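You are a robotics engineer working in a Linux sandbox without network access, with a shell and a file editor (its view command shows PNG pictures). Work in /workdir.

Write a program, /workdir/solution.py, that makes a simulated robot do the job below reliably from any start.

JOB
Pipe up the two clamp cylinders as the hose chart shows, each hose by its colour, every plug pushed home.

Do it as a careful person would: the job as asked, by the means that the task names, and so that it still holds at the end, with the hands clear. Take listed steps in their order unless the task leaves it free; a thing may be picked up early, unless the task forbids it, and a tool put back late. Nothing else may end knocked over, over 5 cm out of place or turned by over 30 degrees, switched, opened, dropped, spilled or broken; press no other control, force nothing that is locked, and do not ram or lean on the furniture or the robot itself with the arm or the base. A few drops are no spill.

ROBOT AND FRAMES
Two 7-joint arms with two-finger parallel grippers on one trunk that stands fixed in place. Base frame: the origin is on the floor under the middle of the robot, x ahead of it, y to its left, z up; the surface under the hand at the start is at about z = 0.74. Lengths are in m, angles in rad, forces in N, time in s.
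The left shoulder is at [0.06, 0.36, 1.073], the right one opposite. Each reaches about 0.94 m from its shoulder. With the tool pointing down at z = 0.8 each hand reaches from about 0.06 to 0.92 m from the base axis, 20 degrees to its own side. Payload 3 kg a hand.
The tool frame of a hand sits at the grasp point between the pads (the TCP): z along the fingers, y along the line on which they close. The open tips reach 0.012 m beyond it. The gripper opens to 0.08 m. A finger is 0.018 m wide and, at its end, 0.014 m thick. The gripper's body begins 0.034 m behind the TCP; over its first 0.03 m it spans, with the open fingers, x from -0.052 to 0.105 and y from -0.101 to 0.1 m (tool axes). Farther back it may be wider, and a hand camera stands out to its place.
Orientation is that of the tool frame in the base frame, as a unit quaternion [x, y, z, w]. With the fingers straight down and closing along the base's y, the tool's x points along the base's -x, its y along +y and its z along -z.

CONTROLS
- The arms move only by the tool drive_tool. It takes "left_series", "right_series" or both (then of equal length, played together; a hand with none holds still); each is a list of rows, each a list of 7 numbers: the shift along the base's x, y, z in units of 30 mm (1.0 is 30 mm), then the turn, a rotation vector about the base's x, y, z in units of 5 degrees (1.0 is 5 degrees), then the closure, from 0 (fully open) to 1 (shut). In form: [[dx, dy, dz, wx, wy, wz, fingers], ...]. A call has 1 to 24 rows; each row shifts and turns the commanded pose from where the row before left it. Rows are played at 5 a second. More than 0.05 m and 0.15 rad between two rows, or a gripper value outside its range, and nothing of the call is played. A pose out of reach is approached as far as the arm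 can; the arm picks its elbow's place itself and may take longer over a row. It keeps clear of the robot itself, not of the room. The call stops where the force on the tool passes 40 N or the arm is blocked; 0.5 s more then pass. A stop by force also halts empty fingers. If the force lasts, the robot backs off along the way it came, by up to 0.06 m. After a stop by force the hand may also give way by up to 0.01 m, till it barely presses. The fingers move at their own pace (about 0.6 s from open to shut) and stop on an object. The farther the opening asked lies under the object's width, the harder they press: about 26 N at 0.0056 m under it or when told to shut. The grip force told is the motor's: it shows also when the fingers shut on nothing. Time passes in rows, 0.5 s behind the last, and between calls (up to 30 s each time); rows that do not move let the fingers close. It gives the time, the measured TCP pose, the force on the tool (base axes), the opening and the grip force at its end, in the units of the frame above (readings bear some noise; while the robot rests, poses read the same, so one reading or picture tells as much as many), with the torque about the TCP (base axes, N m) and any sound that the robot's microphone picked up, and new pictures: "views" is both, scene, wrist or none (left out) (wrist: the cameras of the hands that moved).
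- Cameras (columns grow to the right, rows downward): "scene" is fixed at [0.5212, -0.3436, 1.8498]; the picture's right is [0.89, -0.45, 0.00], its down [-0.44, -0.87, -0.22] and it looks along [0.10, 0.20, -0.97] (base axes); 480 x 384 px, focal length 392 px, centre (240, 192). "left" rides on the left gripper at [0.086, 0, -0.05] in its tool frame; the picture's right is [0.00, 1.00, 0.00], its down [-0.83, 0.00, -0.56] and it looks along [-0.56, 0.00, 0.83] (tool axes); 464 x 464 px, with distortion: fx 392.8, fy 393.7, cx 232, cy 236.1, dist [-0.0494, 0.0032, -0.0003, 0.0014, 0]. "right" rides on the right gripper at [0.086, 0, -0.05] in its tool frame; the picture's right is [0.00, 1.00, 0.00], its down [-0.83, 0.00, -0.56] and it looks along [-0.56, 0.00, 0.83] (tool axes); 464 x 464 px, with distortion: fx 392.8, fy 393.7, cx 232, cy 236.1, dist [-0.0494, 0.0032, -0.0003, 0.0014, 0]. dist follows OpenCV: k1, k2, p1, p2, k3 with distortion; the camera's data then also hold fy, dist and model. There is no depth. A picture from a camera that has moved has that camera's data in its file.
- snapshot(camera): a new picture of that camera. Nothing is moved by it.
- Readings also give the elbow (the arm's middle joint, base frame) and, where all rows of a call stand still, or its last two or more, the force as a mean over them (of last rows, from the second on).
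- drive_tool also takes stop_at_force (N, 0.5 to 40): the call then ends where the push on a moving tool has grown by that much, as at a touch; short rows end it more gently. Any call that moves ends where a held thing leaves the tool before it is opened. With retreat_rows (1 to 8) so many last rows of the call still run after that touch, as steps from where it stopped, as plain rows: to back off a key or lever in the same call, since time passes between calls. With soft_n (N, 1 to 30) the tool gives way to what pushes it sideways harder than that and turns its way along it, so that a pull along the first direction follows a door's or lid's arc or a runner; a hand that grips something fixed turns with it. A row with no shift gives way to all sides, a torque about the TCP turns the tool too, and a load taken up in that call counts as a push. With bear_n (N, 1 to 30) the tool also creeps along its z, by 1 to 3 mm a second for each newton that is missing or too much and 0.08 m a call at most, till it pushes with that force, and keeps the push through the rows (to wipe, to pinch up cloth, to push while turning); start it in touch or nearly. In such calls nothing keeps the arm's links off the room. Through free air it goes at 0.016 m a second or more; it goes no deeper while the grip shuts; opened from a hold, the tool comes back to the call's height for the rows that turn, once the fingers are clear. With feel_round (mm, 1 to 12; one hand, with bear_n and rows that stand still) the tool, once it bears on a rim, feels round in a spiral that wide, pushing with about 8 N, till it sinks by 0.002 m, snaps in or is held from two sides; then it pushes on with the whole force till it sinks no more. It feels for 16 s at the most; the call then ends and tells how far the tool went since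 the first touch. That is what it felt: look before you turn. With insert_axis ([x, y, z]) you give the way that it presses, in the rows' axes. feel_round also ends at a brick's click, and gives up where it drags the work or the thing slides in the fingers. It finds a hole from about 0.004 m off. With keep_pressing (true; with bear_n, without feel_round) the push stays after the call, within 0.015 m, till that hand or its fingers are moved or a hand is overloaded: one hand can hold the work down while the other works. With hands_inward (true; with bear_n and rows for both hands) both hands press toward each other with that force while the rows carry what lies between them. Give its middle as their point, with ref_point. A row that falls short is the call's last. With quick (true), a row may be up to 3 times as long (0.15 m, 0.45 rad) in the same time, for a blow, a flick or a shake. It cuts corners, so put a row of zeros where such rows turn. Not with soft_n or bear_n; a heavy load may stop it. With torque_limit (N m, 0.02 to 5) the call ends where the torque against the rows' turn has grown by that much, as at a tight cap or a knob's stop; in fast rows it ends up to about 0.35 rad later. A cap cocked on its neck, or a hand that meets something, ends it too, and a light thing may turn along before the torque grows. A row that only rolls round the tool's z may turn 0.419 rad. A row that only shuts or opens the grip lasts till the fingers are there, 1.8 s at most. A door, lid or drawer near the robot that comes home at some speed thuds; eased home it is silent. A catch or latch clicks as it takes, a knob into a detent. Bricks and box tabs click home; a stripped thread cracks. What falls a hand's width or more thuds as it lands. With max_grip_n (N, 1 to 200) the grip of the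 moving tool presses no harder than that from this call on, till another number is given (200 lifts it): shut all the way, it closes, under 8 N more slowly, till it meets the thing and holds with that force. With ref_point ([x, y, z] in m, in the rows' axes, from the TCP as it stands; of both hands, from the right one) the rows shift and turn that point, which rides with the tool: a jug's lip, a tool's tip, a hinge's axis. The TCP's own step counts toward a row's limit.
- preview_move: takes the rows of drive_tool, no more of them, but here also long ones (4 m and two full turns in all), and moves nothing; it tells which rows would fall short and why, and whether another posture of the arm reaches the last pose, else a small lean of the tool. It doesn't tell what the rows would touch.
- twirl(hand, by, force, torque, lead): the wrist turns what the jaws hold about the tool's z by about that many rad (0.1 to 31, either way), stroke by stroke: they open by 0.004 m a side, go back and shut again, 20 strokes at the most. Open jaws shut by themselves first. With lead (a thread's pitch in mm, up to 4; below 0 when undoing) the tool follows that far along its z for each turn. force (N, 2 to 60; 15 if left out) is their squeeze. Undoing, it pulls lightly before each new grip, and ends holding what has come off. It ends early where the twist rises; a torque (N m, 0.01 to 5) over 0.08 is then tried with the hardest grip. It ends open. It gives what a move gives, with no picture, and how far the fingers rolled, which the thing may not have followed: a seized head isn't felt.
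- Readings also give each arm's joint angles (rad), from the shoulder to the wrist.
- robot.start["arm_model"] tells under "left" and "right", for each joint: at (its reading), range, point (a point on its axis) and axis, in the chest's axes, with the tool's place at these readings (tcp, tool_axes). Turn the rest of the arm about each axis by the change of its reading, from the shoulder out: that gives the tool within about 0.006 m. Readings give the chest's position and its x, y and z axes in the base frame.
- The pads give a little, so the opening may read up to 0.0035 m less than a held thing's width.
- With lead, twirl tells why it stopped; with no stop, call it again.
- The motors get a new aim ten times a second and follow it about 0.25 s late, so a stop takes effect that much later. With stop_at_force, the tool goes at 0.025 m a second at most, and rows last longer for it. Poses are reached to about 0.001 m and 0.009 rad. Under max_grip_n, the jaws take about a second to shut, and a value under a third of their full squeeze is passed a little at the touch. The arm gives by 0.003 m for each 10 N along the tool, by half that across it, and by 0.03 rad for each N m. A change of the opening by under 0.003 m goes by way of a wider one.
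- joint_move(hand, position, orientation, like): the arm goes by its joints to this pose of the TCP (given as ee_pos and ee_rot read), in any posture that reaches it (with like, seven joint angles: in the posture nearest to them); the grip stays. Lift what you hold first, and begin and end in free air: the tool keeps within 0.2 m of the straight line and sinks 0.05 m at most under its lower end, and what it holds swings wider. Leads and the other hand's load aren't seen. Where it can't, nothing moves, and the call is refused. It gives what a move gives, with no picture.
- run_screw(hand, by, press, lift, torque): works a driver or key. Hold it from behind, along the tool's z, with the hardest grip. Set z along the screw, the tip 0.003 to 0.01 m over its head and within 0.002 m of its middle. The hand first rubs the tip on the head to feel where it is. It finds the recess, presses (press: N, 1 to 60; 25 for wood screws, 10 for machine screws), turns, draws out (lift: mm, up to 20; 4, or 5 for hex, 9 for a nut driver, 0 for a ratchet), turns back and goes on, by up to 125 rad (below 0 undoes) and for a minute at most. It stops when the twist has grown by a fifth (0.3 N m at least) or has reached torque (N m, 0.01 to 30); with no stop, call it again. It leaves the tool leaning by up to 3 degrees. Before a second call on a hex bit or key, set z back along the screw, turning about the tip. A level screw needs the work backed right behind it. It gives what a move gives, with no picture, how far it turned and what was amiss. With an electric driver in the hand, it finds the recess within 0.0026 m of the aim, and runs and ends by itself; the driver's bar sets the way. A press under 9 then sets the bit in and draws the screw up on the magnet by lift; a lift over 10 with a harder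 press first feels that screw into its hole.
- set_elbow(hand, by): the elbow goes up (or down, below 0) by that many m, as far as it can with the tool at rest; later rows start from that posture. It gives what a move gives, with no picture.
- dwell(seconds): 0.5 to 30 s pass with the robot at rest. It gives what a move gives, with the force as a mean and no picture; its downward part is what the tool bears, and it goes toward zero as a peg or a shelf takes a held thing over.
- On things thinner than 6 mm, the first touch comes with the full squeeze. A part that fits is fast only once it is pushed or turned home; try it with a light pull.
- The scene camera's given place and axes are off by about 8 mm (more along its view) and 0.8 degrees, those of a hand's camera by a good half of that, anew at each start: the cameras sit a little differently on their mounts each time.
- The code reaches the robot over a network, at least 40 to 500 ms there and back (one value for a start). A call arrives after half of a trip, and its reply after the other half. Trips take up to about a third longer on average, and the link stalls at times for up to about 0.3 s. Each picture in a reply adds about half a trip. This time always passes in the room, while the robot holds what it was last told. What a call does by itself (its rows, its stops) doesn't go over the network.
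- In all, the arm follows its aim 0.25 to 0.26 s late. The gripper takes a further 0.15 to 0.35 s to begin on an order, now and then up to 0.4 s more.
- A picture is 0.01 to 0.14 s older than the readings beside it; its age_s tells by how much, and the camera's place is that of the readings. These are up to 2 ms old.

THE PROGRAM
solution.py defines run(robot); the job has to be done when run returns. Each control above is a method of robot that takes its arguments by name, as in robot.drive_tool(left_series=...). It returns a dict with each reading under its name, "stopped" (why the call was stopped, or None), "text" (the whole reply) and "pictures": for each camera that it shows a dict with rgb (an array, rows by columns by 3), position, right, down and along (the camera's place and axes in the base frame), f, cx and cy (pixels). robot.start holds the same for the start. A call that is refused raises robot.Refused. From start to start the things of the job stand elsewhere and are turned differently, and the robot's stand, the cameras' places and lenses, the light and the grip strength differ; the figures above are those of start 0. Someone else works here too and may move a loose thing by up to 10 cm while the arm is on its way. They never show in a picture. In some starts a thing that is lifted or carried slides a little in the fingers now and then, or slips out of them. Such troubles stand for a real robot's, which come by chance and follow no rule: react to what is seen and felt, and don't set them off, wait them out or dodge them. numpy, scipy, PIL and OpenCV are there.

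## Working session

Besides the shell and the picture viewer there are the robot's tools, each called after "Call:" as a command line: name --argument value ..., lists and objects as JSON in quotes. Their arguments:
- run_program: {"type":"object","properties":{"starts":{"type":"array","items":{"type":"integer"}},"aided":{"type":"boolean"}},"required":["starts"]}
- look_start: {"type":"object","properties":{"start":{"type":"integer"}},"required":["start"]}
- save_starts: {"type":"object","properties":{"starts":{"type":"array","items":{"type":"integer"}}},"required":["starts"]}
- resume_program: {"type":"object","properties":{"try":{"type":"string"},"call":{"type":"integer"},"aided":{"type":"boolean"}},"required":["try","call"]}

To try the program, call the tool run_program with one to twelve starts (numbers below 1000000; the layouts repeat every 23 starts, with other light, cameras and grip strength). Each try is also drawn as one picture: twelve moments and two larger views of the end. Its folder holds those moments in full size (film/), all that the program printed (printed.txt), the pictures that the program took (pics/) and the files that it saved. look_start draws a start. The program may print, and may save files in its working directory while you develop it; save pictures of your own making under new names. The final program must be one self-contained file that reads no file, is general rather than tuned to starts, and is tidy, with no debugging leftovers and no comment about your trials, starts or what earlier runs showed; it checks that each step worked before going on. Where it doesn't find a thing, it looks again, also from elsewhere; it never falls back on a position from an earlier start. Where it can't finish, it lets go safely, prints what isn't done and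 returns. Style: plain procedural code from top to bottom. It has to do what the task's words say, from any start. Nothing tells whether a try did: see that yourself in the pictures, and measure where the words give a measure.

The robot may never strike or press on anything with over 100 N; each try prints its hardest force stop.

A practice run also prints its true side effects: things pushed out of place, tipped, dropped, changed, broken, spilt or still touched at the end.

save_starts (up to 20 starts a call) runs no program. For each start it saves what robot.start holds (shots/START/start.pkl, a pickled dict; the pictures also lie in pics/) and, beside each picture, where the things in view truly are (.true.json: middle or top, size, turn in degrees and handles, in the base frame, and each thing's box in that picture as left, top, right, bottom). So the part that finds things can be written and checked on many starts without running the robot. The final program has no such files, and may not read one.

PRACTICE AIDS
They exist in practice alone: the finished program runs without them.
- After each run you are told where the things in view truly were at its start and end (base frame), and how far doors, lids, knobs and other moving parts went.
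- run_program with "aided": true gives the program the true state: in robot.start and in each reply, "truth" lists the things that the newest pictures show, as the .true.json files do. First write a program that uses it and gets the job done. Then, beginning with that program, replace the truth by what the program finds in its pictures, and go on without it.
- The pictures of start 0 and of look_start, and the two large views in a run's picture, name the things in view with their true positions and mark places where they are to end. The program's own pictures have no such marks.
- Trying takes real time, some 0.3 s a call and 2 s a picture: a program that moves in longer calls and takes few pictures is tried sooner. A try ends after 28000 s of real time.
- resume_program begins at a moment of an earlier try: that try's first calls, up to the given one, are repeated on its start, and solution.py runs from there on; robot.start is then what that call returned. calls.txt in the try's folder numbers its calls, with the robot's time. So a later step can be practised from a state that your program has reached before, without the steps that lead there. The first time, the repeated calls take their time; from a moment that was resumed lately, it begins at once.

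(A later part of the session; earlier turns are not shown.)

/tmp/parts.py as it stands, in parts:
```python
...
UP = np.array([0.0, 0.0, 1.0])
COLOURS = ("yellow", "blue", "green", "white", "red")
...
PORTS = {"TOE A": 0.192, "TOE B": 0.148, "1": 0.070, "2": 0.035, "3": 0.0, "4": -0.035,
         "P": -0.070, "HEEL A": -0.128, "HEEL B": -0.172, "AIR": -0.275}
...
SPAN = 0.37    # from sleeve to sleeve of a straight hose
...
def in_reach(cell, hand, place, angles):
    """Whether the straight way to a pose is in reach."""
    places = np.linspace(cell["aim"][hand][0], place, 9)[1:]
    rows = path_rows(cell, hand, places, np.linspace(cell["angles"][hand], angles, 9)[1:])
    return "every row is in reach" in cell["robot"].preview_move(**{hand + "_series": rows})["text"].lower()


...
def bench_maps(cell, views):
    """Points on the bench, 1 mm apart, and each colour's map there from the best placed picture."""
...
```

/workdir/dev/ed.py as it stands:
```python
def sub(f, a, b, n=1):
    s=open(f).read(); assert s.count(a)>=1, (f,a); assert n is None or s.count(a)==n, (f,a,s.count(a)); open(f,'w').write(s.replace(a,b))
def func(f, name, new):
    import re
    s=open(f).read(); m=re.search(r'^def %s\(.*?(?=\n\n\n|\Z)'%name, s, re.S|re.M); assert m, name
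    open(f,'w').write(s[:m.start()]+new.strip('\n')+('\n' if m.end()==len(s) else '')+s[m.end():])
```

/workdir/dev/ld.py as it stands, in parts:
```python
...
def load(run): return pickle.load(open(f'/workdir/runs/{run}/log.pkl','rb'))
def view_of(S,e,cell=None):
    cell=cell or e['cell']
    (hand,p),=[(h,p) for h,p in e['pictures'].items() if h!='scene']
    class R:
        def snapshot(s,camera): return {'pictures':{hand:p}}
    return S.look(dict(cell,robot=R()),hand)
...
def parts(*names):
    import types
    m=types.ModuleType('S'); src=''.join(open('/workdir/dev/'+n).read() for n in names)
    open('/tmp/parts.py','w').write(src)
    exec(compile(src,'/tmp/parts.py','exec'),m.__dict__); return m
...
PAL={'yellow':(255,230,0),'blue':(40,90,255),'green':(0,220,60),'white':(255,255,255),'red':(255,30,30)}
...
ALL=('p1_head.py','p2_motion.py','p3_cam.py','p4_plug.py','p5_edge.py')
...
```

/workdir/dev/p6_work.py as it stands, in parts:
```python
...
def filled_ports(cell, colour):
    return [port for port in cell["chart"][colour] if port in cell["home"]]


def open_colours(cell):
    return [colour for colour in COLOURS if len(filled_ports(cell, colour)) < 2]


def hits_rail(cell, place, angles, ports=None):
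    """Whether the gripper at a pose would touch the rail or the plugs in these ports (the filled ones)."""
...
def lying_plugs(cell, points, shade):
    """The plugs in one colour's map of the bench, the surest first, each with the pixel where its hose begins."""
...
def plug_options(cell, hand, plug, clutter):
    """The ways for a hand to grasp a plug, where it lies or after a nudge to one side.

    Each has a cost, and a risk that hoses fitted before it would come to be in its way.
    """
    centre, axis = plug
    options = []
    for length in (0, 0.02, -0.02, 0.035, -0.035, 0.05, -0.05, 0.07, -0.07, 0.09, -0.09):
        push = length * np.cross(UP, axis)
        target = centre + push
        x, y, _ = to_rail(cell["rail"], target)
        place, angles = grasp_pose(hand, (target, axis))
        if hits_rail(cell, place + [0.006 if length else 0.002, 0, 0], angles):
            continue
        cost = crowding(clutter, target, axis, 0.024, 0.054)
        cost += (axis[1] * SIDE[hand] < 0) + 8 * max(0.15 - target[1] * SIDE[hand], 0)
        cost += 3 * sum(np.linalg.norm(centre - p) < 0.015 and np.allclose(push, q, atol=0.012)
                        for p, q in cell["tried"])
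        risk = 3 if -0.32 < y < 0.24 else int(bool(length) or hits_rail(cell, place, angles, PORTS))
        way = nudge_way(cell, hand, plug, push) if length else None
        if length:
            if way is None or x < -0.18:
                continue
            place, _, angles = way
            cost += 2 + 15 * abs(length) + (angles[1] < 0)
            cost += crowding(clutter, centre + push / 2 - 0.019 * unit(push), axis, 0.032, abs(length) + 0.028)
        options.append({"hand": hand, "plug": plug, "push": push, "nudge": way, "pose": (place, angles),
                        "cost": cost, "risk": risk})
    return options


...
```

```bash
cd /workdir/dev; cat p4_plug.py p5_edge.py p5_chart.py; cat hook.py final.py t13.py t14.py rep.sh ev.sh; ls /workdir /workdir/tries 2>/dev/null | head -120
```

```text
# ---------------------------------------------------------------- seeing plugs

def sample(view, image, points):
    """An image's values at a 2-D array of base-frame points; 0 outside the picture."""
    pixels = project(view, points).astype(np.float32)
    return cv2.remap(image, pixels[..., 0], pixels[..., 1], cv2.INTER_LINEAR)


def learn_white(cell, views):
    """Take each camera's white from how it shows the bench top in front of the rail."""
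    x, y = np.meshgrid(np.arange(-0.16, -0.03, 0.004), np.arange(-0.5, 0.5, 0.004))
    points = from_rail(cell["rail"], np.dstack([x, y, 0 * x - PORT_HEIGHT]))
    for hand in HANDS:
        seen = np.concatenate([sample(v, v["rgb"], points).reshape(-1, 3) for v in views if v["hand"] == hand])
        cell["white"][hand] = np.median(seen[seen.min(axis=1) > 0], axis=0) / BENCH_COLOUR


def colour_map(cell, view, colour):
    """How surely, from 0 to 1, each pixel has a hose's colour; white may be bright, or grey in shade."""
    r, g, b = cv2.split((view["rgb"] / cell["white"][view["hand"]]).astype(np.float32))
    most, least = np.maximum(np.maximum(r, g), b), np.minimum(np.minimum(r, g), b)
    if colour == "white":
        pale = least / (most + 0.01)
        return np.clip(np.maximum(np.minimum((least - 0.53) / 0.3, (pale - 0.7) / 0.12),
                                  np.minimum((least - 0.33) / 0.15, (pale - 0.83) / 0.07)), 0, 1)
    excess, low, high = {"red": (r - np.maximum(g, b), 0.25, 0.5),
                         "yellow": (np.minimum(r, g) - b, 0.22, 0.48),
                         "green": (g - np.maximum(r, b), 0.02, 0.24),
                         "blue": (b - np.maximum(r, g), 0.1, 0.33)}[colour]
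    return np.clip((excess / (most + 0.06) - low) / (high - low), 0, 1)


def spot_plugs(shade):
    """(score, (row, column), direction) of the plugs in a flat colour map of 1 mm pixels."""
    thick = cv2.GaussianBlur(shade, (0, 0), 4.0) - cv2.GaussianBlur(shade, (0, 0), 12.0)
    peaks = np.argwhere((thick > 0.33) & (thick == cv2.dilate(thick, np.ones((21, 21)))))
    along, aside = np.meshgrid(np.arange(-42, 40), np.arange(-12, 13))
    wide = np.abs(aside)
    zones = (((np.abs(along) <= 7) & (wide >= 3) & (wide <= 5), 1.0),
             ((np.abs(along) <= 16) & (wide > 8), -1.0),
             ((along < -12) & (along > -24) & (wide > 4) & (wide < 8), -0.5),
             ((along > 28) & (wide < 8), -1.0),
             ((along < -20) & (wide <= 2), 0.3))
    pattern = sum(zone * weight / zone.sum() for zone, weight in zones)
    spots = []
    for peak in peaks[np.argsort(-thick[tuple(peaks.T)])][:60]:
        options = []
        for angle in np.radians(np.arange(0, 360, 5)):
            cos, sin = np.cos(angle), np.sin(angle)
            rows, columns = peak[0] + along * cos - aside * sin, peak[1] + along * sin + aside * cos
            patch = cv2.remap(shade, columns.astype(np.float32), rows.astype(np.float32), cv2.INTER_LINEAR)
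            options.append(((patch * pattern).sum() - 0.3, tuple(peak), (cos, sin)))
        best = max(options)
        if best[0] > 0.45 and all(np.hypot(*(peak - s[1])) > 12 for s in spots):
            spots.append(best)
    return sorted(spots, reverse=True)


def search_plane(cell, view, colour, middle, axes, reach):
    """The plugs that a picture shows on a plane through a point, the nearest first."""
    steps = np.arange(-reach - 0.04, reach + 0.04, 0.001)
    points = middle + steps[:, None, None] * axes[0] + steps[None, :, None] * axes[1]
    spots = spot_plugs(sample(view, colour_map(cell, view, colour), points))
    plugs = [(points[at], np.array(direction) @ axes) for _, at, direction in spots]
    return sorted((p for p in plugs if np.linalg.norm(p[0] - middle) < reach),
                  key=lambda p: np.linalg.norm(p[0] - middle))


def hide_rail(cell, view, shade, colour):
    """A colour map without the rail, whose rings, solenoids and bare metal look like plugs."""
    shade = shade.copy()
    for box in RAIL_BOXES if colour == "white" else RAIL_BOXES[:-1]:
        edge = np.linspace(box[0], box[1], 12)
        corners = [[x, y, z] for x in box[:, 0] for y in edge[:, 1] for z in box[:, 2]]
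        pixels = project(view, from_rail(cell["rail"], corners))
        cv2.fillConvexPoly(shade, cv2.convexHull(np.round(pixels).astype(np.int32)), 0)
    return shade


def bench_maps(cell, views):
    """Points on the bench, 1 mm apart, and each colour's map there from the best placed picture."""
    x, y = np.meshgrid(np.arange(-0.27, 0.2, 0.001), np.arange(-0.75, 0.75, 0.001), indexing="ij")
    points = from_rail(cell["rail"], np.dstack([x, y, 0 * x + 0.007 - PORT_HEIGHT]))
    maps = {colour: np.zeros(x.shape, np.float32) for colour in COLOURS}
    best = np.zeros(x.shape, np.float32)
    for view in views:
        rows, columns = np.indices(view["rgb"].shape[:2], dtype=np.float32)
        aside = np.abs(columns / columns.max() - 0.5)
        worth = sample(view, np.where((rows > 0.74 * rows.max()) & (aside > 0.26), 0, 0.5 - aside), points)
        for colour in COLOURS:
            shade = hide_rail(cell, view, colour_map(cell, view, colour), colour)
            maps[colour] = np.where(worth > best, sample(view, shade, points), maps[colour])
        best = np.maximum(best, worth)
    return points, maps


def in_tool(pose, plug):
    place, turn = pose
    return turn.inv().apply(plug[0] - place), turn.inv().apply(plug[1])


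def in_base(pose, plug):
    place, turn = pose
    return place + turn.apply(plug[0]), turn.apply(plug[1])


def plug_edges():
    """Short pieces of the edges that a plug shows from behind, as (along, toward the camera, aside)."""
    lines = []
    for along, radius, first, last in EDGE_ARCS:
        angle = np.radians(np.linspace(first, last, int((last - first) * radius / 0.09) + 2))
        lines.append(np.c_[0 * angle + along, radius * np.cos(angle), radius * np.sin(angle)])
    for start, end in EDGE_SIDES:
        along, radius = np.linspace(start, end, int((end[0] - start[0]) / 0.0025) + 2).T
        lines += [np.c_[along, 0.1 * radius, sign * radius] for sign in (-1, 1)]
    return np.concatenate([np.stack([line[:-1], line[1:]], axis=1) for line in lines])


def edge_map(view):
    """For each pixel, the products xx, xy, yy of the picture's slopes, summed over the colours."""
    image = cv2.GaussianBlur(np.sqrt(view["rgb"].astype(np.float32) + 4), (0, 0), 0.8)
    x, y = (cv2.Sobel(image, cv2.CV_32F, *order, scale=1 / 8) for order in ((1, 0), (0, 1)))
    return np.dstack([(x * x).sum(axis=2), (x * y).sum(axis=2), (y * y).sum(axis=2)])


def edge_support(view, slopes, centres, axes):
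    """For each of many poses of a plug, how well the picture's edges bear it out, from 0 to 1."""
    aside = np.cross(axes, view["place"] - centres)
    aside /= np.linalg.norm(aside, axis=1, keepdims=True)
    frames = np.stack([axes, np.cross(aside, axes), aside], axis=1)
    ends = project(view, centres[:, None] + plug_edges().reshape(-1, 3) @ frames).astype(np.float32)
    middle, run = (ends[:, ::2] + ends[:, 1::2]) / 2, ends[:, 1::2] - ends[:, ::2]
    x, y = np.moveaxis(run / (np.linalg.norm(run, axis=2, keepdims=True) + 1e-6), 2, 0)
    xx, xy, yy = np.moveaxis(cv2.remap(slopes, middle[..., 0], middle[..., 1], cv2.INTER_LINEAR), 2, 0)
    along = np.maximum(xx * x * x + 2 * xy * x * y + yy * y * y, 0)
    strength = np.maximum(np.sqrt(np.maximum(xx + yy - along, 0)) - 1.5 * np.sqrt(along), 0)
    return (strength / (strength + 0.4)).mean(axis=1)


def trace_plug(views, guess, frame, slack):
    """Fit a plug's edges to pictures that show it from behind; gives the plug and its support.

    The search covers the slack round the guess: along the frame's three axes, and in
    the plug's lean toward the frame's second and third axis.
    """
    maps, slack = [edge_map(view) for view in views], np.array(slack)

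    def posed(x):
        axes = guess[1] + (x[3:].T * slack[3:]) @ frame[1:]
        return guess[0] + (x[:3].T * slack[:3]) @ frame, axes / np.linalg.norm(axes, axis=-1, keepdims=True)

    def support(x):
        return np.mean([edge_support(v, m, *posed(x)) for v, m in zip(views, maps)], axis=0)

    fit = differential_evolution(lambda x: 0.02 * (x * x).sum(axis=0) - support(x), [(-1, 1)] * 5,
                                 x0=np.zeros(5), strategy="rand1bin", popsize=40, maxiter=80,
                                 recombination=0.9, mutation=(0.3, 0.8), tol=0.003, seed=0,
                                 polish=False, vectorized=True, updating="deferred")
    return posed(fit.x), support(fit.x[:, None])[0]


# ---------------------------------------------------------------- the chart

def chart_dots(cell, view):
    """The pixels of the chart's row of dots, which are spaced like the ports, or None."""
    light = cv2.GaussianBlur(view["rgb"].max(axis=2).astype(np.float32), (0, 0), 0.8)
    paper = cv2.morphologyEx(light, cv2.MORPH_CLOSE, np.ones((21, 21)))
    dark = cv2.erode(1 - light / (paper + 1), cv2.getStructuringElement(cv2.MORPH_ELLIPSE, (5, 5)))
    dark = hide_rail(cell, view, cv2.GaussianBlur(dark * (paper > np.median(paper) / 2), (0, 0), 1.2), "white")
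    peaks = np.argwhere((dark > 0.25) & (dark == cv2.dilate(dark, np.ones((9, 9)))))
    peaks = peaks[np.argsort(-dark[tuple(peaks.T)])][:50, ::-1]
    y = np.array(list(PORTS.values()))
    share = (y - y[0]) / (y[-1] - y[0])
    slant = np.linspace(0.6, 1.6, 51)[:, None]
    share = (share * slant / (1 - share + share * slant))[..., None]
    best = (0.2, None)
    for first in peaks:
        for last in peaks[(first - peaks) @ (view["axes"].T @ [0, 1, 0])[:2] > 120]:
            rows = (first + share * (last - first)).astype(np.float32)
            weakest = cv2.remap(dark, rows[..., 0], rows[..., 1], cv2.INTER_LINEAR).min(axis=1)
            if weakest.max() > best[0]:
                best = (weakest.max(), rows[weakest.argmax()])
    return best[1]


def chart_colours(cell, view, dots):
    """The colour of the line that runs down from each dot; a line with no hue is white."""
    right = (dots[-1] - dots[0]) / 100
    down = np.array([-right[1], right[0]])
    aside, below = np.meshgrid(np.linspace(-3, 3, 19), np.linspace(4, 8, 9))
    hued = [colour for colour in COLOURS if colour != "white"]
    maps = [colour_map(cell, view, colour) for colour in hued]
    colours = []
    for dot in dots:
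        pixels = (dot + aside[..., None] * right + below[..., None] * down).astype(np.float32)
        shares = [cv2.remap(m, pixels[..., 0], pixels[..., 1], cv2.INTER_LINEAR).max(axis=1).mean() for m in maps]
        colours.append(hued[np.argmax(shares)] if max(shares) > 0.35 else "white")
    return colours


def read_chart(cell):
    """The two ports of each colour, from the chart behind the rail, or None."""
    for hand, y, angles in (("left", 0.08, (0, 40, 0)), ("left", 0.16, (0, 45, 0)), ("right", 0.02, (0, 45, 0)),
                            ("right", -0.1, (0, 40, 0)), ("left", 0.2, (20, 40, 0)), ("right", -0.15, (-20, 40, 0))):
        go(cell, hand, cell["rail"][:3] + [-0.105, y, 0.215], angles)
        view = look(cell, hand)
        park(cell, hand)
        dots = chart_dots(cell, view)
        colours = [] if dots is None else chart_colours(cell, view, dots)
        if all(colours.count(colour) == 2 for colour in COLOURS):
            return {colour: [port for port, c in zip(PORTS, colours) if c == colour] for colour in COLOURS}
    return None


# ---- dev logging
import pickle as _pk, time as _tm, traceback as _tb
LOG = []
DEV = []
def _say(*a): DEV.append(' '.join(str(x) for x in a))
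TAG = ['']
class _Spy:
    def __init__(s, r): s.r = r; s.start = r.start; s.Refused = r.Refused; s.last = r.start; s.n = 0
    def __getattr__(s, name):
        f = getattr(s.r, name)
        def call(**kw):
            out = f(**kw); s.n += 1
            if 'time' in out: s.last = out
            ex = [l for l in out['text'].split('\n') if l and not l.startswith(('left_', 'right_', 'chest', 'time', 'taken', 'left joints', 'right joints'))]
            if ex and name != 'preview_move': _say('   #%d t=%s %s: %s' % (s.n, s.last['time'], name, ' | '.join(ex)[:260]))
            if out.get('pictures'):
                import sys
                fr = sys._getframe(1); st = []
                while fr and len(st) < 4: st.append(fr.f_code.co_name); fr = fr.f_back
                c = CELL[0]
                LOG.append({'n': s.n, 'stack': st, 'pictures': out['pictures'], 'truth': out.get('truth'), 'last': {k: v for k, v in s.last.items() if k not in ('pictures', 'text', 'arm_model', 'truth')},
                            'cell': _pk.loads(_pk.dumps({k: v for k, v in c.items() if k not in ('robot', 'reply') and not k.startswith('_')}))})
            s.truth = out.get('truth') or s.__dict__.get('truth')
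            return out
        return call
CELL = [None]
_new_cell = new_cell
def new_cell(robot):
    CELL[0] = _new_cell(robot); return CELL[0]
_run = run
def run(robot):
    t0 = _tm.time()
    try:
        _run(_Spy(robot))
    except Exception:
        _say(_tb.format_exc()); print('CRASH', _tb.format_exc().strip().split('\n')[-1][:150])
    _pk.dump(LOG, open('log.pkl', 'wb'))
    open('dev.txt', 'w').write('\n'.join(DEV) + '\n')
    print('real s', round(_tm.time() - t0), 'pics', len(LOG))
def _true(colour):
    out = []
    for t in CELL[0]['robot'].__dict__.get('truth') or []:
        if t['name'] == colour + ' plug':
            h = np.radians(t['yaw'] + 90); e = np.radians(t['tilt'] - 90)
            a = np.array([np.cos(h) * np.cos(e), np.sin(h) * np.cos(e), np.sin(e)])
            out.append((np.array(t['centre']) - 0.005 * a, a))
    return out
def _f(x):
    if isinstance(x, dict): return {k: _f(v) for k, v in x.items()}
    if isinstance(x, tuple): return tuple(_f(v) for v in x)
    if isinstance(x, (np.ndarray, float, np.floating)): return np.round(x, 4).tolist()
    if isinstance(x, np.generic): return x.item()
    return x
def note(tag, *a):
    r = CELL[0]['robot']
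    head = '#%d t=%s %s' % (r.n, r.last['time'], tag)
    if len(a) == 4 and isinstance(a[0], str) and isinstance(a[1], str) and a[0] in HANDS and a[1] in COLOURS:
        hand, colour, plug, q = a
        T = _true(colour); pose = tool_pose(CELL[0], hand)
        show = (lambda p: in_tool(pose, p)) if tag in ('held', 'believed') else (lambda p: p)
        p = show(plug)
        s = '%s %s q=%.2f c=%s a=%s' % (hand, colour, q, np.round(p[0] * 1000, 1), np.round(np.degrees(np.arcsin(p[1]))))
        if T:
            t = show(min(T, key=lambda t: np.linalg.norm(t[0] - plug[0])))
            s += '  ERR %s ang %s' % (np.round((p[0] - t[0]) * 1000, 1), np.round(np.degrees(p[1] - t[1])))
        _say(head, s)
    else:
        _say(head, *[_f(x) for x in a])
_note = note
def note(*a):
    try: _note(*a)
    except Exception as e: _say('note failed', a[0], e)
# makes the file without logging: python3 final.py OUT
import sys,re,ast
s=''
for n in ('p1_head','p2_motion','p3_cam','p4_plug','p5_edge','p5_chart','p6_work'):
    s+=open(f'/workdir/dev/{n}.py').read().strip('\n')+'\n\n\n'
s=''.join(l for l in s.splitlines(True) if not re.match(r'\s*note\(',l)).rstrip('\n')+'\n'
s=re.sub(r'\n{4,}','\n\n\n',s)
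ast.parse(s); assert 'note(' not in s
open(sys.argv[1],'w').write(s)
from ld import *
import time
S=parts(*ALL,'p6_work.py'); S.note=lambda *a:None
S.in_reach=lambda *a:True
for run in sorted(glob.glob('/workdir/runs/01[12]_start*')):
    run=run.split('/')[-1]
    L=load(run); E=[e for e in L if 'survey' in e['stack']]
    out=[]
    for k in ([0] if run[4:] not in ('start0','start10','start13') else range(0,min(len(E),30),6)):
        cell=dict(E[k]['cell'],tried=[]); views=[view_of(S,e) for e in E[k:k+6]]
        cols=[c for c,p in cell['chart'].items() if not set(p)&cell['home']]
        t=time.time(); o=S.choose_plug(cell,views)
        print(run,k//6,round(time.time()-t,1),o and (round(o['cost'],1),o['colour'],o['hand'],o['plug'][0][:2].round(3).tolist(),o['push'][:2].round(3).tolist(),bool(o['caught'])))
from ld import *
S=parts(*ALL,'p6_work.py'); S.note=lambda *a:None
ims=[]
for a in sys.argv[1:]:
    run,k=a.split(':'); k=int(k)
    L=load(run); E=[e for e in L if 'survey' in e['stack']]; k=k%(len(E)//6); E=E[6*k:6*k+6]
    cell=E[-1]['cell']; views=[view_of(S,e) for e in E]
    pts,maps=S.bench_maps(cell,views)
    print(a,E[0]['n'],{c:[(round(float(s),2),pts[a][:2].round(3).tolist()) for s,a,d in S.spot_plugs(maps[c]) if s>0.55] for c in maps if not set(cell['chart'][c])&cell['home']})
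    im=np.clip(sum(maps[c][...,None]*np.array(PAL[c]) for c in maps),0,255).astype(np.uint8)[::-1,::-1]
    ims.append(cv2.resize(im[60:],None,fx=0.7,fy=0.7,interpolation=cv2.INTER_AREA))
cv2.imwrite('/workdir/v/a.png',np.vstack(ims)[...,::-1])
#!/bin/bash
# unusual events of runs
for d in /workdir/runs/$1_start*; do echo "== $(basename $d) $(head -c 200 $d/printed.txt | tr '\n' ' ')"
sed -E 's/(\| )?stops so far: [0-9]+, the hardest at [0-9]+ N( \|)?//' $d/dev.txt | grep -vE " (found|turned|bent|port|lying|touch|believed|held|sights|hanging|pushed|pull|choice|chart) |force on the tool changed|heard: snap|: *$" | cut -c1-${2:-170} | head -${3:-14}; done
#!/bin/bash
# ev.sh RUN FROM TO : dev.txt lines between two call numbers
sed -E 's/(\| )?stops so far: [0-9]+, the hardest at [0-9]+ N( \|)?//; s/the force on the tool changed.*//' /workdir/runs/$1/dev.txt | grep -vE ": *$| sights " | awk -v a=$2 -v b=$3 '{n=$1; sub("#","",n); if (n+0>=a && n+0<=b) print}' | cut -c1-${4:-190}
/workdir:
backup
dev
pics
runs
shots
solution.py
start0
v
```

```bash
cd /workdir/dev; ls ../runs | tail -50 | tr '\n' ' '; cat ld.py; grep -h " choice " ../runs/026_start6902/dev.txt | cut -c1-260; echo; grep -h " choice " ../runs/026_start6918/dev.txt | cut -c1-260; python3 t14.py 026_start6902:0 026_start6902:1 026_start6902:2 026_start6902:3
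```

```text
014_start2033 014_start23 014_start3021 014_start4002 014_start5005 015_start1010 016_start1010 017_start2301 017_start2302 017_start2303 017_start2304 017_start2305 017_start2306 017_start2307 017_start2310 017_start2311 017_start2312 017_start2313 017_start2315 019_start2339 020_start2339 020_start2340 021_start2341 021_start2342 021_start2343 021_start2345 022_start4600 022_start4603 022_start4605 022_start4608 022_start4609 022_start4611 022_start4614 022_start4621 023_start2341 024_start2341 025_start2341 026_start6900 026_start6902 026_start6903 026_start6908 026_start6909 026_start6910 026_start6912 026_start6913 026_start6914 026_start6917 026_start6918 026_start6921 027_start6902 import sys,pickle,glob,numpy as np,cv2
sys.path.insert(0,'/workdir/dev')
from mont import mont
from scipy.spatial.transform import Rotation
def load(run): return pickle.load(open(f'/workdir/runs/{run}/log.pkl','rb'))
def view_of(S,e,cell=None):
    cell=cell or e['cell']
    (hand,p),=[(h,p) for h,p in e['pictures'].items() if h!='scene']
    class R:
        def snapshot(s,camera): return {'pictures':{hand:p}}
    return S.look(dict(cell,robot=R()),hand)
def rgb(e):
    (hand,p),=[(h,p) for h,p in e['pictures'].items()][:1]
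    return p['rgb'][::-1,::-1] if hand!='scene' else p['rgb']
def parts(*names):
    import types
    m=types.ModuleType('S'); src=''.join(open('/workdir/dev/'+n).read() for n in names)
    open('/tmp/parts.py','w').write(src)
    exec(compile(src,'/tmp/parts.py','exec'),m.__dict__); return m
def true_plugs(truth, colour):
    out=[]
    for t in truth or []:
        if t['name']==colour+' plug':
            h=np.radians(t['yaw']+90); e=np.radians(t['tilt']-90)
            a=np.array([np.cos(h)*np.cos(e),np.sin(h)*np.cos(e),np.sin(e)])
            out.append((np.array(t['centre'])-0.005*a,a))
    return out
def pose_of(e):
    hand=list(e['pictures'])[0]
    return np.array(e['last'][hand+'_ee_pos']),Rotation.from_quat(e['last'][hand+'_ee_rot'])
def nearest_true(e,p):
    return min([(c,t) for c in PAL for t in true_plugs(e['truth'],c)],key=lambda x:np.linalg.norm(x[1][0]-p))
def crop(S,v,p,half=60,size=230):
    m=S.project(v,p).astype(int).clip(0,463); im=cv2.copyMakeBorder(v['rgb'],half,half,half,half,cv2.BORDER_CONSTANT)
    return cv2.resize(im[m[1]:m[1]+2*half,m[0]:m[0]+2*half][::-1,::-1],(size,size),interpolation=cv2.INTER_CUBIC)
PAL={'yellow':(255,230,0),'blue':(40,90,255),'green':(0,220,60),'white':(255,255,255),'red':(255,30,30)}
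def overlay(S,v,plug,half=70,scale=2,others=()):
    im=cv2.resize(v['rgb'],None,fx=scale,fy=scale,interpolation=cv2.INTER_CUBIC)
    for pl,col in [(plug,(0,255,255))]+[(o,(255,0,255)) for o in others]:
        c,a=pl; sd=S.across(a); an=np.linspace(0,2*np.pi,40)
        for s,r in ((-0.0175,S.PLUG[1][2]),(-0.0095,0.007),(0.0095,0.007),(0.0175,S.PLUG[3][2])):
            P=c+s*a+r*(np.outer(np.cos(an),sd[0])+np.outer(np.sin(an),sd[1]))
            px=(S.project(v,P)+0.5)*scale-0.5
            for q in px[::2]: 
                if 0<=q[1]<len(im)-1 and 0<=q[0]<len(im)-1: im[int(round(q[1])),int(round(q[0]))]=col
    m=((S.project(v,plug[0])+0.5)*scale).astype(int).clip(0,len(im)); h=half*scale
    im=cv2.copyMakeBorder(im,h,h,h,h,cv2.BORDER_CONSTANT)
    return im[m[1]:m[1]+2*h,m[0]:m[0]+2*h][::-1,::-1]
ALL=('p1_head.py','p2_motion.py','p3_cam.py','p4_plug.py','p5_edge.py')
def edges_on(S,v,plug,half=60,size=300):
    c,a=plug; asd=S.unit(np.cross(a,v['place']-c)); F=np.array([a,np.cross(asd,a),asd])
    m=S.project(v,c).astype(int).clip(0,463); im=cv2.copyMakeBorder(v['rgb'],half,half,half,half,cv2.BORDER_CONSTANT)
    im=im[m[1]:m[1]+2*half,m[0]:m[0]+2*half]; k=size/(2*half)
    im=cv2.resize((255*(im/255.)**0.6).astype(np.uint8),(size,size),interpolation=cv2.INTER_CUBIC)
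    for q in (S.project(v,c+S.plug_edges().mean(1)@F)-m+half+0.5)*k-0.5: cv2.circle(im,tuple(np.round(q).astype(int)),1,(0,255,255),-1)
    return im[::-1,::-1]
def cases(S,runs,fn):
    out=[]
    for run in runs:
        for i,e in enumerate(load(run)):
            if fn in e['stack'] and e['truth']:
                v=view_of(S,e); p=pose_of(e)
                c,t=nearest_true(e,p[0]+p[1].apply([0,0,0.03*(fn!='check_held')]))
                out.append((f'{run[1:3]}/{run[9:]}:{i}',v,p,c,t,e['cell']))
    return out
#53 t=76.8 choice  {'hand': 'left', 'plug': ([0.5943, -0.024, 0.7477], [-0.3422, 0.9396, 0.0]), 'push': [-0.0, -0.0, 0.0], 'cost': -0.0916, 'risk': 3, 'colour': 'white', 'caught': True}
#122 t=222.4 choice  {'hand': 'right', 'plug': ([0.6573, -0.176, 0.7477], [0.0874, -0.9962, 0.0]), 'push': [0.0, 0.0, -0.0], 'cost': -7.424, 'risk': 3, 'colour': 'yellow', 'caught': True}
#150 t=272.5 choice  {'hand': 'right', 'plug': ([0.5674, -0.3111, 0.7477], [0.0002, -1.0, 0.0]), 'push': [0.0, 0.0, -0.0], 'cost': -17.484, 'risk': 3, 'colour': 'white', 'caught': True}
#186 t=332.9 choice  {'hand': 'right', 'plug': ([0.6584, -0.245, 0.7477], [-0.0869, -0.9962, 0.0]), 'push': [-0.0498, 0.0043, -0.0], 'cost': -7.874, 'risk': 3, 'colour': 'yellow', 'caught': True}
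#204 t=369.5 choice  {'hand': 'right', 'plug': ([0.6054, -0.231, 0.7477], [-0.4998, -0.8661, 0.0]), 'push': [0.0, -0.0, 0.0], 'cost': -11.424, 'risk': 3, 'colour': 'yellow', 'caught': True}
#274 t=509.0 choice  {'hand': 'left', 'plug': ([0.6572, 0.404, 0.7477], [0.1734, 0.9848, 0.0]), 'push': [-0.0, 0.0, 0.0], 'cost': 0.384, 'risk': 0, 'colour': 'green', 'caught': True}
#340 t=645.8 choice  {'hand': 'left', 'plug': ([0.7322, 0.37, 0.7477], [0.2586, 0.966, 0.0]), 'push': [-0.0, 0.0, 0.0], 'cost': 2.444, 'risk': 0, 'colour': 'blue', 'caught': True}
#407 t=766.8 choice  {'hand': 'left', 'plug': ([0.6813, 0.216, 0.7477], [0.0869, 0.9962, 0.0]), 'push': [-0.0697, 0.0061, 0.0], 'cost': -0.125, 'risk': 1, 'colour': 'red', 'caught': True}
#425 t=804.6 choice  {'hand': 'left', 'plug': ([0.6123, 0.204, 0.7477], [-0.3422, 0.9396, 0.0]), 'push': [-0.0, -0.0, 0.0], 'cost': -1.175, 'risk': 3, 'colour': 'red', 'caught': True}

#59 t=112.8 choice  {'hand': 'left', 'plug': ([0.628, 0.4262, 0.7474], [-0.0002, 1.0, 0.0]), 'push': [-0.0, -0.0, 0.0], 'cost': 0.384, 'risk': 0, 'colour': 'green', 'caught': False}
#126 t=250.2 choice  {'hand': 'left', 'plug': ([0.667, 0.2472, 0.7474], [-0.0873, 0.9962, 0.0]), 'push': [-0.0199, -0.0017, 0.0], 'cost': -1.256, 'risk': 1, 'colour': 'blue', 'caught': True}
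#144 t=292.0 choice  {'hand': 'right', 'plug': ([0.7101, -0.4188, 0.7474], [-0.087, -0.9962, 0.0]), 'push': [0.0, -0.0, 0.0], 'cost': -1.484, 'risk': 1, 'colour': 'white', 'caught': True}
#212 t=438.9 choice  {'hand': 'left', 'plug': ([0.65, 0.2322, 0.7474], [-0.1738, 0.9848, 0.0]), 'push': [-0.0, -0.0, 0.0], 'cost': 0.444, 'risk': 0, 'colour': 'blue', 'caught': True}
#280 t=590.8 choice  {'hand': 'left', 'plug': ([0.705, 0.1822, 0.7474], [0.1735, 0.9848, 0.0]), 'push': [-0.0689, 0.0121, 0.0], 'cost': -4.374, 'risk': 3, 'colour': 'yellow', 'caught': True}
#297 t=632.7 choice  {'hand': 'left', 'plug': ([0.638, 0.1932, 0.7474], [-0.0873, 0.9962, 0.0]), 'push': [-0.0, -0.0, 0.0], 'cost': -5.424, 'risk': 3, 'colour': 'yellow', 'caught': True}
#319 t=678.5 choice  {'hand': 'left', 'plug': ([0.638, 0.1942, 0.7474], [-0.0873, 0.9962, 0.0]), 'push': [-0.0498, -0.0044, 0.0], 'cost': -2.674, 'risk': 3, 'colour': 'yellow', 'caught': True}
#337 t=718.4 choice  {'hand': 'left', 'plug': ([0.594, 0.1902, 0.7474], [-0.1738, 0.9848, 0.0]), 'push': [-0.0, -0.0, 0.0], 'cost': -7.424, 'risk': 3, 'colour': 'yellow', 'caught': True}
#359 t=765.7 choice  {'hand': 'left', 'plug': ([0.595, 0.1912, 0.7474], [-0.259, 0.9659, 0.0]), 'push': [0.0193, 0.0052, -0.0], 'cost': -5.124, 'risk': 3, 'colour': 'yellow', 'caught': True}
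#377 t=805.2 choice  {'hand': 'left', 'plug': ([0.599, 0.1922, 0.7474], [-0.259, 0.9659, 0.0]), 'push': [0.0338, 0.0091, -0.0], 'cost': -4.899, 'risk': 3, 'colour': 'yellow', 'caught': True}
#395 t=847.0 choice  {'hand': 'left', 'plug': ([0.635, 0.1982, 0.7474], [-0.0873, 0.9962, 0.0]), 'push': [-0.0199, -0.0017, 0.0], 'cost': -4.924, 'risk': 3, 'colour': 'yellow', 'caught': True}
#413 t=886.0 choice  {'hand': 'left', 'plug': ([0.615, 0.1942, 0.7474], [-0.0873, 0.9962, 0.0]), 'push': [-0.0, -0.0, 0.0], 'cost': -7.424, 'risk': 3, 'colour': 'yellow', 'caught': True}
#479 t=1040.0 choice  {'hand': 'left', 'plug': ([0.673, 0.2122, 0.7474], [-0.4228, 0.9062, 0.0]), 'push': [-0.0317, -0.0148, 0.0], 'cost': -7.65, 'risk': 3, 'colour': 'red', 'caught': True}
#498 t=1089.6 choice  {'hand': 'left', 'plug': ([0.672, 0.2112, 0.7474], [-0.4228, 0.9062, 0.0]), 'push': [-0.0453, -0.0211, 0.0], 'cost': -8.425, 'risk': 3, 'colour': 'red', 'caught': True}
#516 t=1129.8 choice  {'hand': 'left', 'plug': ([0.628, 0.0862, 0.7474], [-0.5734, -0.8192, 0.0]), 'push': [0.0, -0.0, 0.0], 'cost': -5.6646, 'risk': 3, 'colour': 'red', 'caught': True}
#538 t=1176.9 choice  {'hand': 'left', 'plug': ([0.63, 0.0852, 0.7474], [-0.4225, -0.9064, 0.0]), 'push': [0.0, -0.0, 0.0], 'cost': -2.6566, 'risk': 3, 'colour': 'red', 'caught': True}
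026_start6902:0 44 {'yellow': [(0.96, [0.633, -0.451]), (0.93, [0.647, -0.09])], 'blue': [(0.97, [0.643, 0.007]), (0.92, [0.752, 0.348])], 'green': [(0.97, [0.6, 0.048]), (0.97, [0.657, 0.403])], 'white': [(0.92, [0.717, -0.368]), (0.9, [0.594, -0.024])], 'red': [(0.98, [0.699, -0.055]), (0.94, [0.685, 0.305])]}
026_start6902:1 113 {'yellow': [(0.96, [0.657, -0.176]), (0.93, [0.709, 0.175])], 'blue': [(0.98, [0.621, 0.027]), (0.91, [0.737, 0.37])], 'green': [(0.98, [0.6, 0.047]), (0.97, [0.657, 0.403])], 'red': [(0.98, [0.698, -0.055]), (0.97, [0.683, 0.305])]}
026_start6902:2 141 {'yellow': [(0.96, [0.658, -0.245]), (0.94, [0.717, 0.112])], 'blue': [(0.98, [0.621, 0.027]), (0.92, [0.737, 0.37])], 'green': [(0.97, [0.6, 0.047]), (0.96, [0.657, 0.403])], 'red': [(0.98, [0.684, 0.306]), (0.95, [0.697, -0.056])]}
026_start6902:3 177 {'yellow': [(0.94, [0.717, 0.112]), (0.93, [0.658, -0.245])], 'blue': [(0.95, [0.622, 0.027]), (0.92, [0.737, 0.37])], 'green': [(0.97, [0.6, 0.047]), (0.96, [0.657, 0.404])], 'red': [(0.97, [0.698, -0.055]), (0.97, [0.684, 0.306])]}
```

View /workdir/v/a.png

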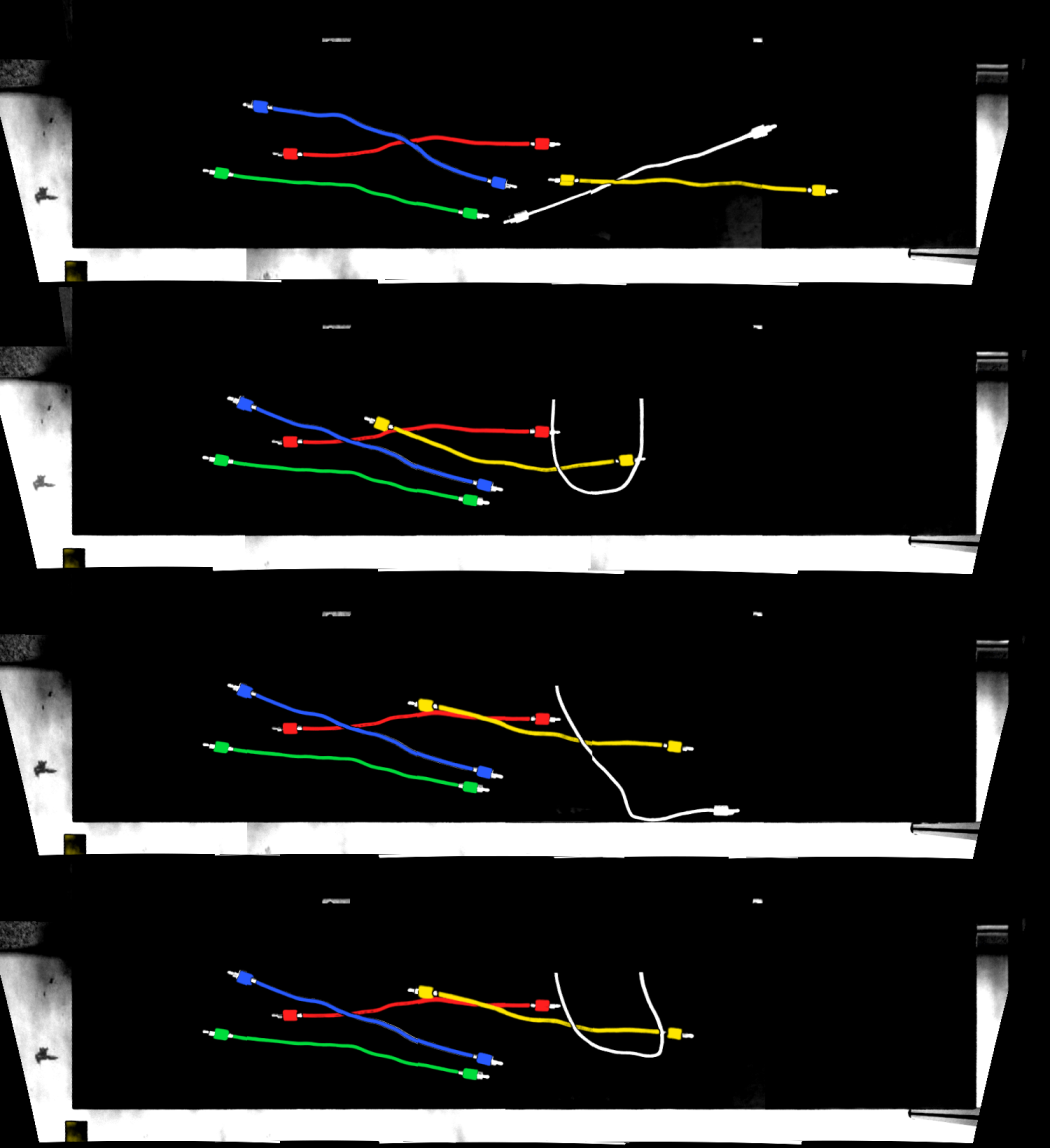

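```bash
cd /workdir/dev; python3 t14.py 026_start6918:0 026_start6918:1 026_start6918:3 026_start6918:4
```

```text
026_start6918:0 50 {'yellow': [(0.95, [0.649, -0.4]), (0.75, [0.733, -0.051])], 'blue': [(0.91, [0.666, 0.247]), (0.9, [0.733, -0.109])], 'green': [(0.98, [0.627, 0.066]), (0.98, [0.628, 0.426])], 'white': [(0.96, [0.707, -0.415]), (0.95, [0.665, -0.069])], 'red': [(0.96, [0.717, 0.018]), (0.94, [0.734, 0.378])]}
026_start6918:1 117 {'yellow': [(0.93, [0.648, -0.4]), (0.76, [0.733, -0.051])], 'blue': [(0.95, [0.667, 0.247]), (0.91, [0.733, -0.109])], 'white': [(0.95, [0.707, -0.414]), (0.94, [0.665, -0.07])], 'red': [(0.96, [0.717, 0.018]), (0.94, [0.734, 0.378])]}
026_start6918:3 203 {'yellow': [(0.94, [0.639, -0.394]), (0.79, [0.739, -0.05])], 'blue': [(0.96, [0.65, 0.232]), (0.9, [0.736, -0.12])], 'red': [(0.96, [0.717, 0.018]), (0.94, [0.734, 0.378])]}
026_start6918:4 271 {'yellow': [(0.91, [0.671, -0.176]), (0.89, [0.705, 0.182])], 'red': [(0.97, [0.675, 0.028]), (0.91, [0.731, 0.386])]}
```

View /workdir/v/a.png

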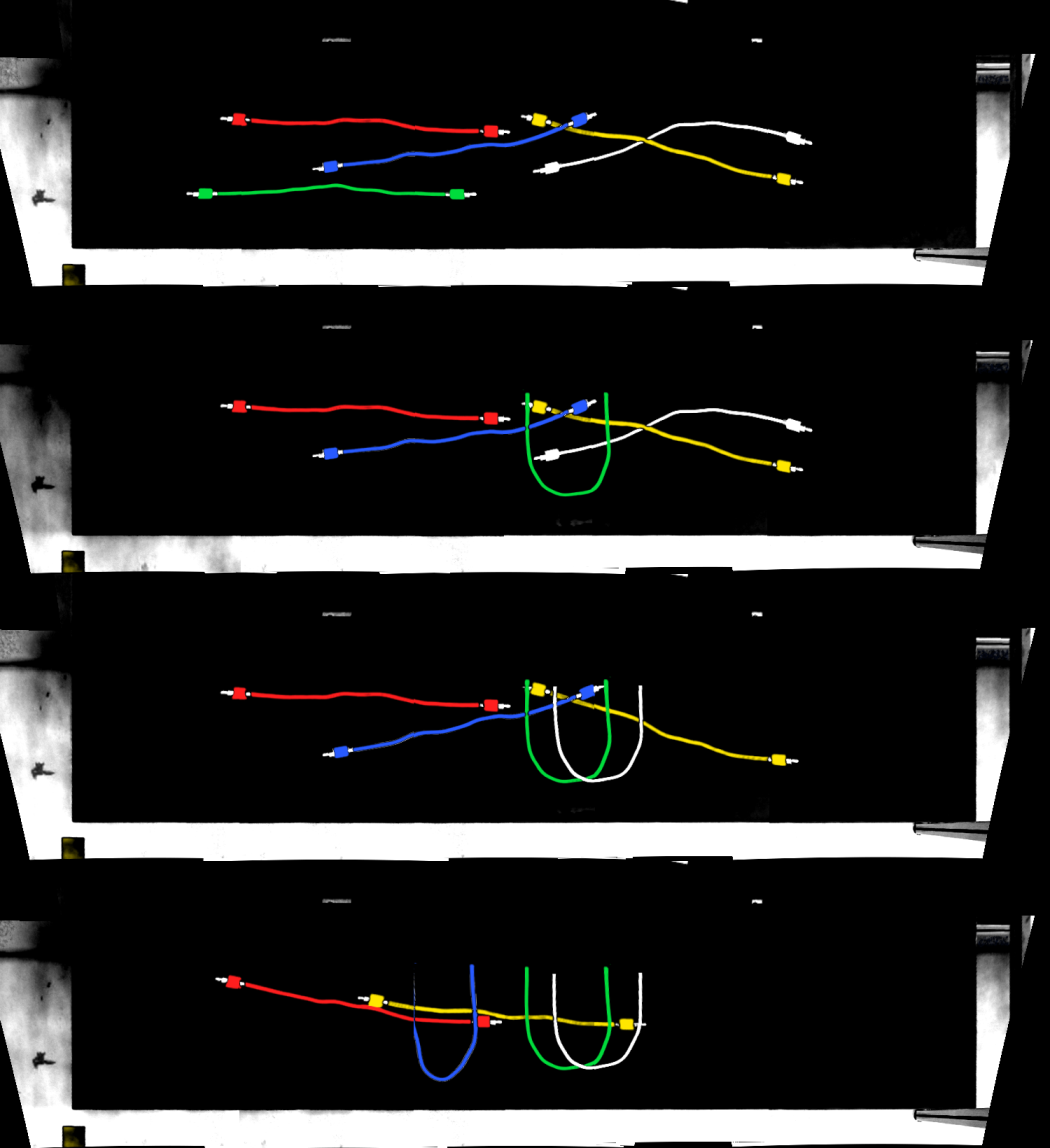

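```bash
cd /workdir/dev; cat ed.py; cat > /tmp/e1.py <<'EOF'
import sys; sys.path.insert(0,'/workdir/dev')
from ed import *
func('p6_work.py','choose_plug','''def lying_hoses(cell, points, maps):
    """For each hose still to be fitted, its loose plugs and how it lies among the other hoses.

    A hose is on top if its colour runs unbroken from plug to plug, and caught if it isn't
    or if it passes under the loop of a fitted one.
    """
    masks = {colour: cv2.dilate((maps[colour] > 0.5).astype(np.uint8), np.ones((3, 3))) for colour in COLOURS}
    loops = np.max([masks[colour] * bool(filled_ports(cell, colour)) for colour in COLOURS], axis=0)
    hoses = {}
    for colour in open_colours(cell):
        ends = lying_plugs(cell, points, maps[colour])[:2 - len(filled_ports(cell, colour))]
        pieces = cv2.connectedComponents(masks[colour] | loops)[1]
        labels = {pieces[root] for _, root in ends}
        joined = np.isin(pieces, list(labels - {0}))
        on_top = len(ends) == 2 and len(labels) == 1 and 0 not in labels
        hoses[colour] = {"plugs": [plug for plug, _ in ends], "on_top": on_top,
                         "caught": not on_top or (loops & joined).any(),
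                         "area": cv2.dilate(masks[colour] & joined, np.ones((3, 3)))}
    layers = sum(hose["area"] for hose in hoses.values())
    for hose in hoses.values():
        hose["overlies"] = not hose["caught"] and (hose["area"] * layers > 1).any()
    return hoses


def choose_plug(cell, views):
    """The plug that is best taken next: in reach, with room for the fingers, its hose on top.

    A half-fitted hose goes first, then one that the loops of fitted hoses would come to cover,
    then one that lies across another. A caught hose is rather taken by its outer plug,
    so that what it drags along moves away from the ports.
    """
    points, maps = bench_maps(cell, views)
    clutter = points[np.max(list(maps.values()), axis=0) > 0.5]
    options = []
    for colour, hose in lying_hoses(cell, points, maps).items():
        ways = []
        for centre, axis in hose["plugs"]:
            far_end = next((p for p, _ in hose["plugs"] if p is not centre), centre - SPAN * axis)
            near = clutter[np.linalg.norm(clutter - centre, axis=1) < 0.13]
            near = near[np.abs((near - centre) @ np.cross(UP, axis)) > 0.0095]
            ways += [dict(way, colour=colour, caught=hose["caught"], far_end=far_end)
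                     for hand in HANDS for way in plug_options(cell, hand, (centre, axis), near)]
        rank = 2 * (not hose["on_top"]) - 4 * hose["overlies"] - 16 * len(filled_ports(cell, colour))
        rank += 3 * max(abs(PORTS[port]) for port in cell["chart"][colour])
        rank -= min([way["urgency"] for way in ways], default=0)
        options += [dict(way, cost=way["cost"] + rank + 4 * (hose["caught"] and way["inner"])) for way in ways]
    for option in sorted(options, key=lambda o: o["cost"]):
        if in_reach(cell, option["hand"], *option["pose"]):
            return option
    return None
''')
sub('p6_work.py','''    Each has a cost, and a risk that hoses fitted before it would come to be in its way.''','''    Each has a cost, and an urgency: how much hoses fitted before it would come to be in its way.''')
sub('p6_work.py','''        risk = 3 if -0.32 < y < 0.24 else int(bool(length) or hits_rail(cell, place, angles, PORTS))
''','''        inner = -0.32 < y < 0.24
        urgency = 14 if inner else 2.5 * (bool(length) or hits_rail(cell, place, angles, PORTS))
''')
sub('p6_work.py','''"cost": cost, "risk": risk})''','''"cost": cost, "inner": inner, "urgency": urgency})''')
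EOF
python3 /tmp/e1.py
cat > t18.py <<'EOF'
from ld import *
import time,re
from multiprocessing import Pool
S=parts(*ALL,'p6_work.py'); S.note=lambda *a:None
S.in_reach=lambda *a:True
runs={}
for run in sorted(glob.glob('/workdir/runs/0*_start*')):
    run=run.split('/')[-1]
    if int(run[:3]) in (11,12,14,17,20,21,26): runs[int(run.split('start')[1])%23]=run
def one(lay):
    run=runs[lay]; L=load(run); E=[e for e in L if 'survey' in e['stack']]
    cell=dict(E[0]['cell'],tried=[]); views=[view_of(S,e) for e in E[:6]]
    pts,maps=S.bench_maps(cell,views); H=S.lying_hoses(cell,pts,maps)
    o=S.choose_plug(cell,views)
    fl=' '.join(c[0]+('T' if h['on_top'] else 'u')+('O' if h['overlies'] else '') for c,h in H.items())
    im=np.clip(sum(maps[c][...,None]*np.array(PAL[c]) for c in maps),0,255).astype(np.uint8)
    at=np.unravel_index(np.argmin(np.linalg.norm(pts-o['plug'][0],axis=2)),pts.shape[:2])
    cv2.circle(im,(int(at[1]),int(at[0])),25,(255,0,255),2)
    im=np.ascontiguousarray(im[::-1,::-1][190:420,230:1330]); cv2.putText(im,str(lay),(5,30),0,1,(255,255,255),2)
    return lay,run,fl,(round(float(o['cost']),1),o['colour'],o['hand'],o['plug'][0][:2].round(3).tolist(),o['push'][:2].round(3).tolist(),bool(o['caught']),o['urgency']),cv2.resize(im,None,fx=0.45,fy=0.45,interpolation=cv2.INTER_AREA)
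with Pool(4) as p: R=p.map(one,sorted(runs))
for r in R: print(*r[:4])
ims=[r[4] for r in R]; ims+=[ims[0]*0]*(-len(ims)%3)
cv2.imwrite('/workdir/v/a.png',np.vstack([np.hstack(ims[i:i+3]) for i in range(0,len(ims),3)])[...,::-1])
EOF
nproc; time python3 t18.py
```

```text
def sub(f, a, b, n=1):
    s=open(f).read(); assert s.count(a)>=1, (f,a); assert n is None or s.count(a)==n, (f,a,s.count(a)); open(f,'w').write(s.replace(a,b))
def func(f, name, new):
    import re
    s=open(f).read(); m=re.search(r'^def %s\(.*?(?=\n\n\n|\Z)'%name, s, re.S|re.M); assert m, name
    open(f,'w').write(s[:m.start()]+new.strip('\n')+('\n' if m.end()==len(s) else '')+s[m.end():])
2
0 026_start6900 yT bTO gT wT ru (-8.3, 'white', 'left', [0.626, -0.002], [-0.0, -0.0], False, 14)
1 017_start2301 yT bTO gu wT rT (-3.6, 'blue', 'left', [0.656, 0.527], [-0.0, 0.0], False, np.float64(0.0))
2 026_start6902 yTO bTO gT wu ru (-3.6, 'blue', 'left', [0.752, 0.348], [-0.0, 0.0], False, np.float64(0.0))
3 026_start6903 yu bT gT wTO rT (-3.5, 'white', 'right', [0.69, -0.47], [0.0, -0.0], False, np.float64(0.0))
4 017_start2304 yT bT gT wT rT (0.4, 'green', 'left', [0.62, 0.538], [-0.0, -0.0], False, np.float64(0.0))
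5 017_start2305 yT bT gT wT rT (0.4, 'green', 'left', [0.584, 0.364], [-0.0, -0.0], False, np.float64(0.0))
6 017_start2306 yT bu gT wT rTO (-3.2, 'red', 'left', [0.695, 0.334], [-0.0, -0.0], False, np.float64(0.0))
7 017_start2307 yT bT gT wT rT (0.4, 'green', 'left', [0.591, 0.357], [-0.0, -0.0], False, np.float64(0.0))
8 026_start6908 yTO bTO gT wu ru (-3.4, 'yellow', 'right', [0.7, -0.455], [0.0, 0.0], False, np.float64(0.0))
9 026_start6909 yTO bu gu wTO ru (-4.6, 'white', 'left', [0.606, -0.02], [-0.0, -0.0], False, 14)
10 026_start6910 yu bTO gu wTO rT (-5.4, 'white', 'left', [0.609, 0.073], [-0.0, -0.0], False, 14)
11 017_start2311 yT bTO gT wT ru (-3.3, 'blue', 'left', [0.779, 0.44], [-0.0, 0.0], False, np.float64(0.0))
12 026_start6912 yu bTO gT wTO rT (-3.5, 'white', 'right', [0.66, -0.381], [0.0, -0.0], False, np.float64(0.0))
13 026_start6913 yT bTO gT wT ru (-3.4, 'blue', 'left', [0.774, 0.339], [-0.0, 0.0], False, np.float64(0.0))
14 026_start6914 yT bT gT wT rT (0.4, 'green', 'left', [0.581, 0.364], [-0.0, -0.0], False, np.float64(0.0))
15 017_start2315 yT bu gT wT ru (0.4, 'green', 'left', [0.6, 0.353], [-0.0, -0.0], False, np.float64(0.0))
16 020_start2339 yT bTO gT wT ru (-3.5, 'blue', 'left', [0.753, 0.416], [-0.0, 0.0], False, np.float64(0.0))
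17 026_start6917 yT bT gT wT rT (-1.3, 'red', 'right', [0.643, -0.106], [0.0, -0.0], False, 14)
18 026_start6918 yu bTO gT wu rT (0.2, 'blue', 'left', [0.666, 0.247], [-0.02, -0.002], False, 2.5)
19 021_start2342 yT bT gT wT rT (0.4, 'green', 'left', [0.58, 0.309], [-0.0, -0.0], False, np.float64(0.0))
20 021_start2343 yT bT gT wT rT (-2.0, 'white', 'right', [0.715, -0.365], [0.0, 0.0], False, np.float64(2.5))
21 026_start6921 yT bTO gT wT ru (-3.6, 'blue', 'left', [0.66, 0.402], [-0.0, 0.0], False, np.float64(0.0))
22 021_start2345 yT bT gT wT rT (0.4, 'green', 'left', [0.59, 0.35], [-0.0, -0.0], False, np.float64(0.0))
real	2m18.857s
user	3m36.996s
sys	0m50.131s
```

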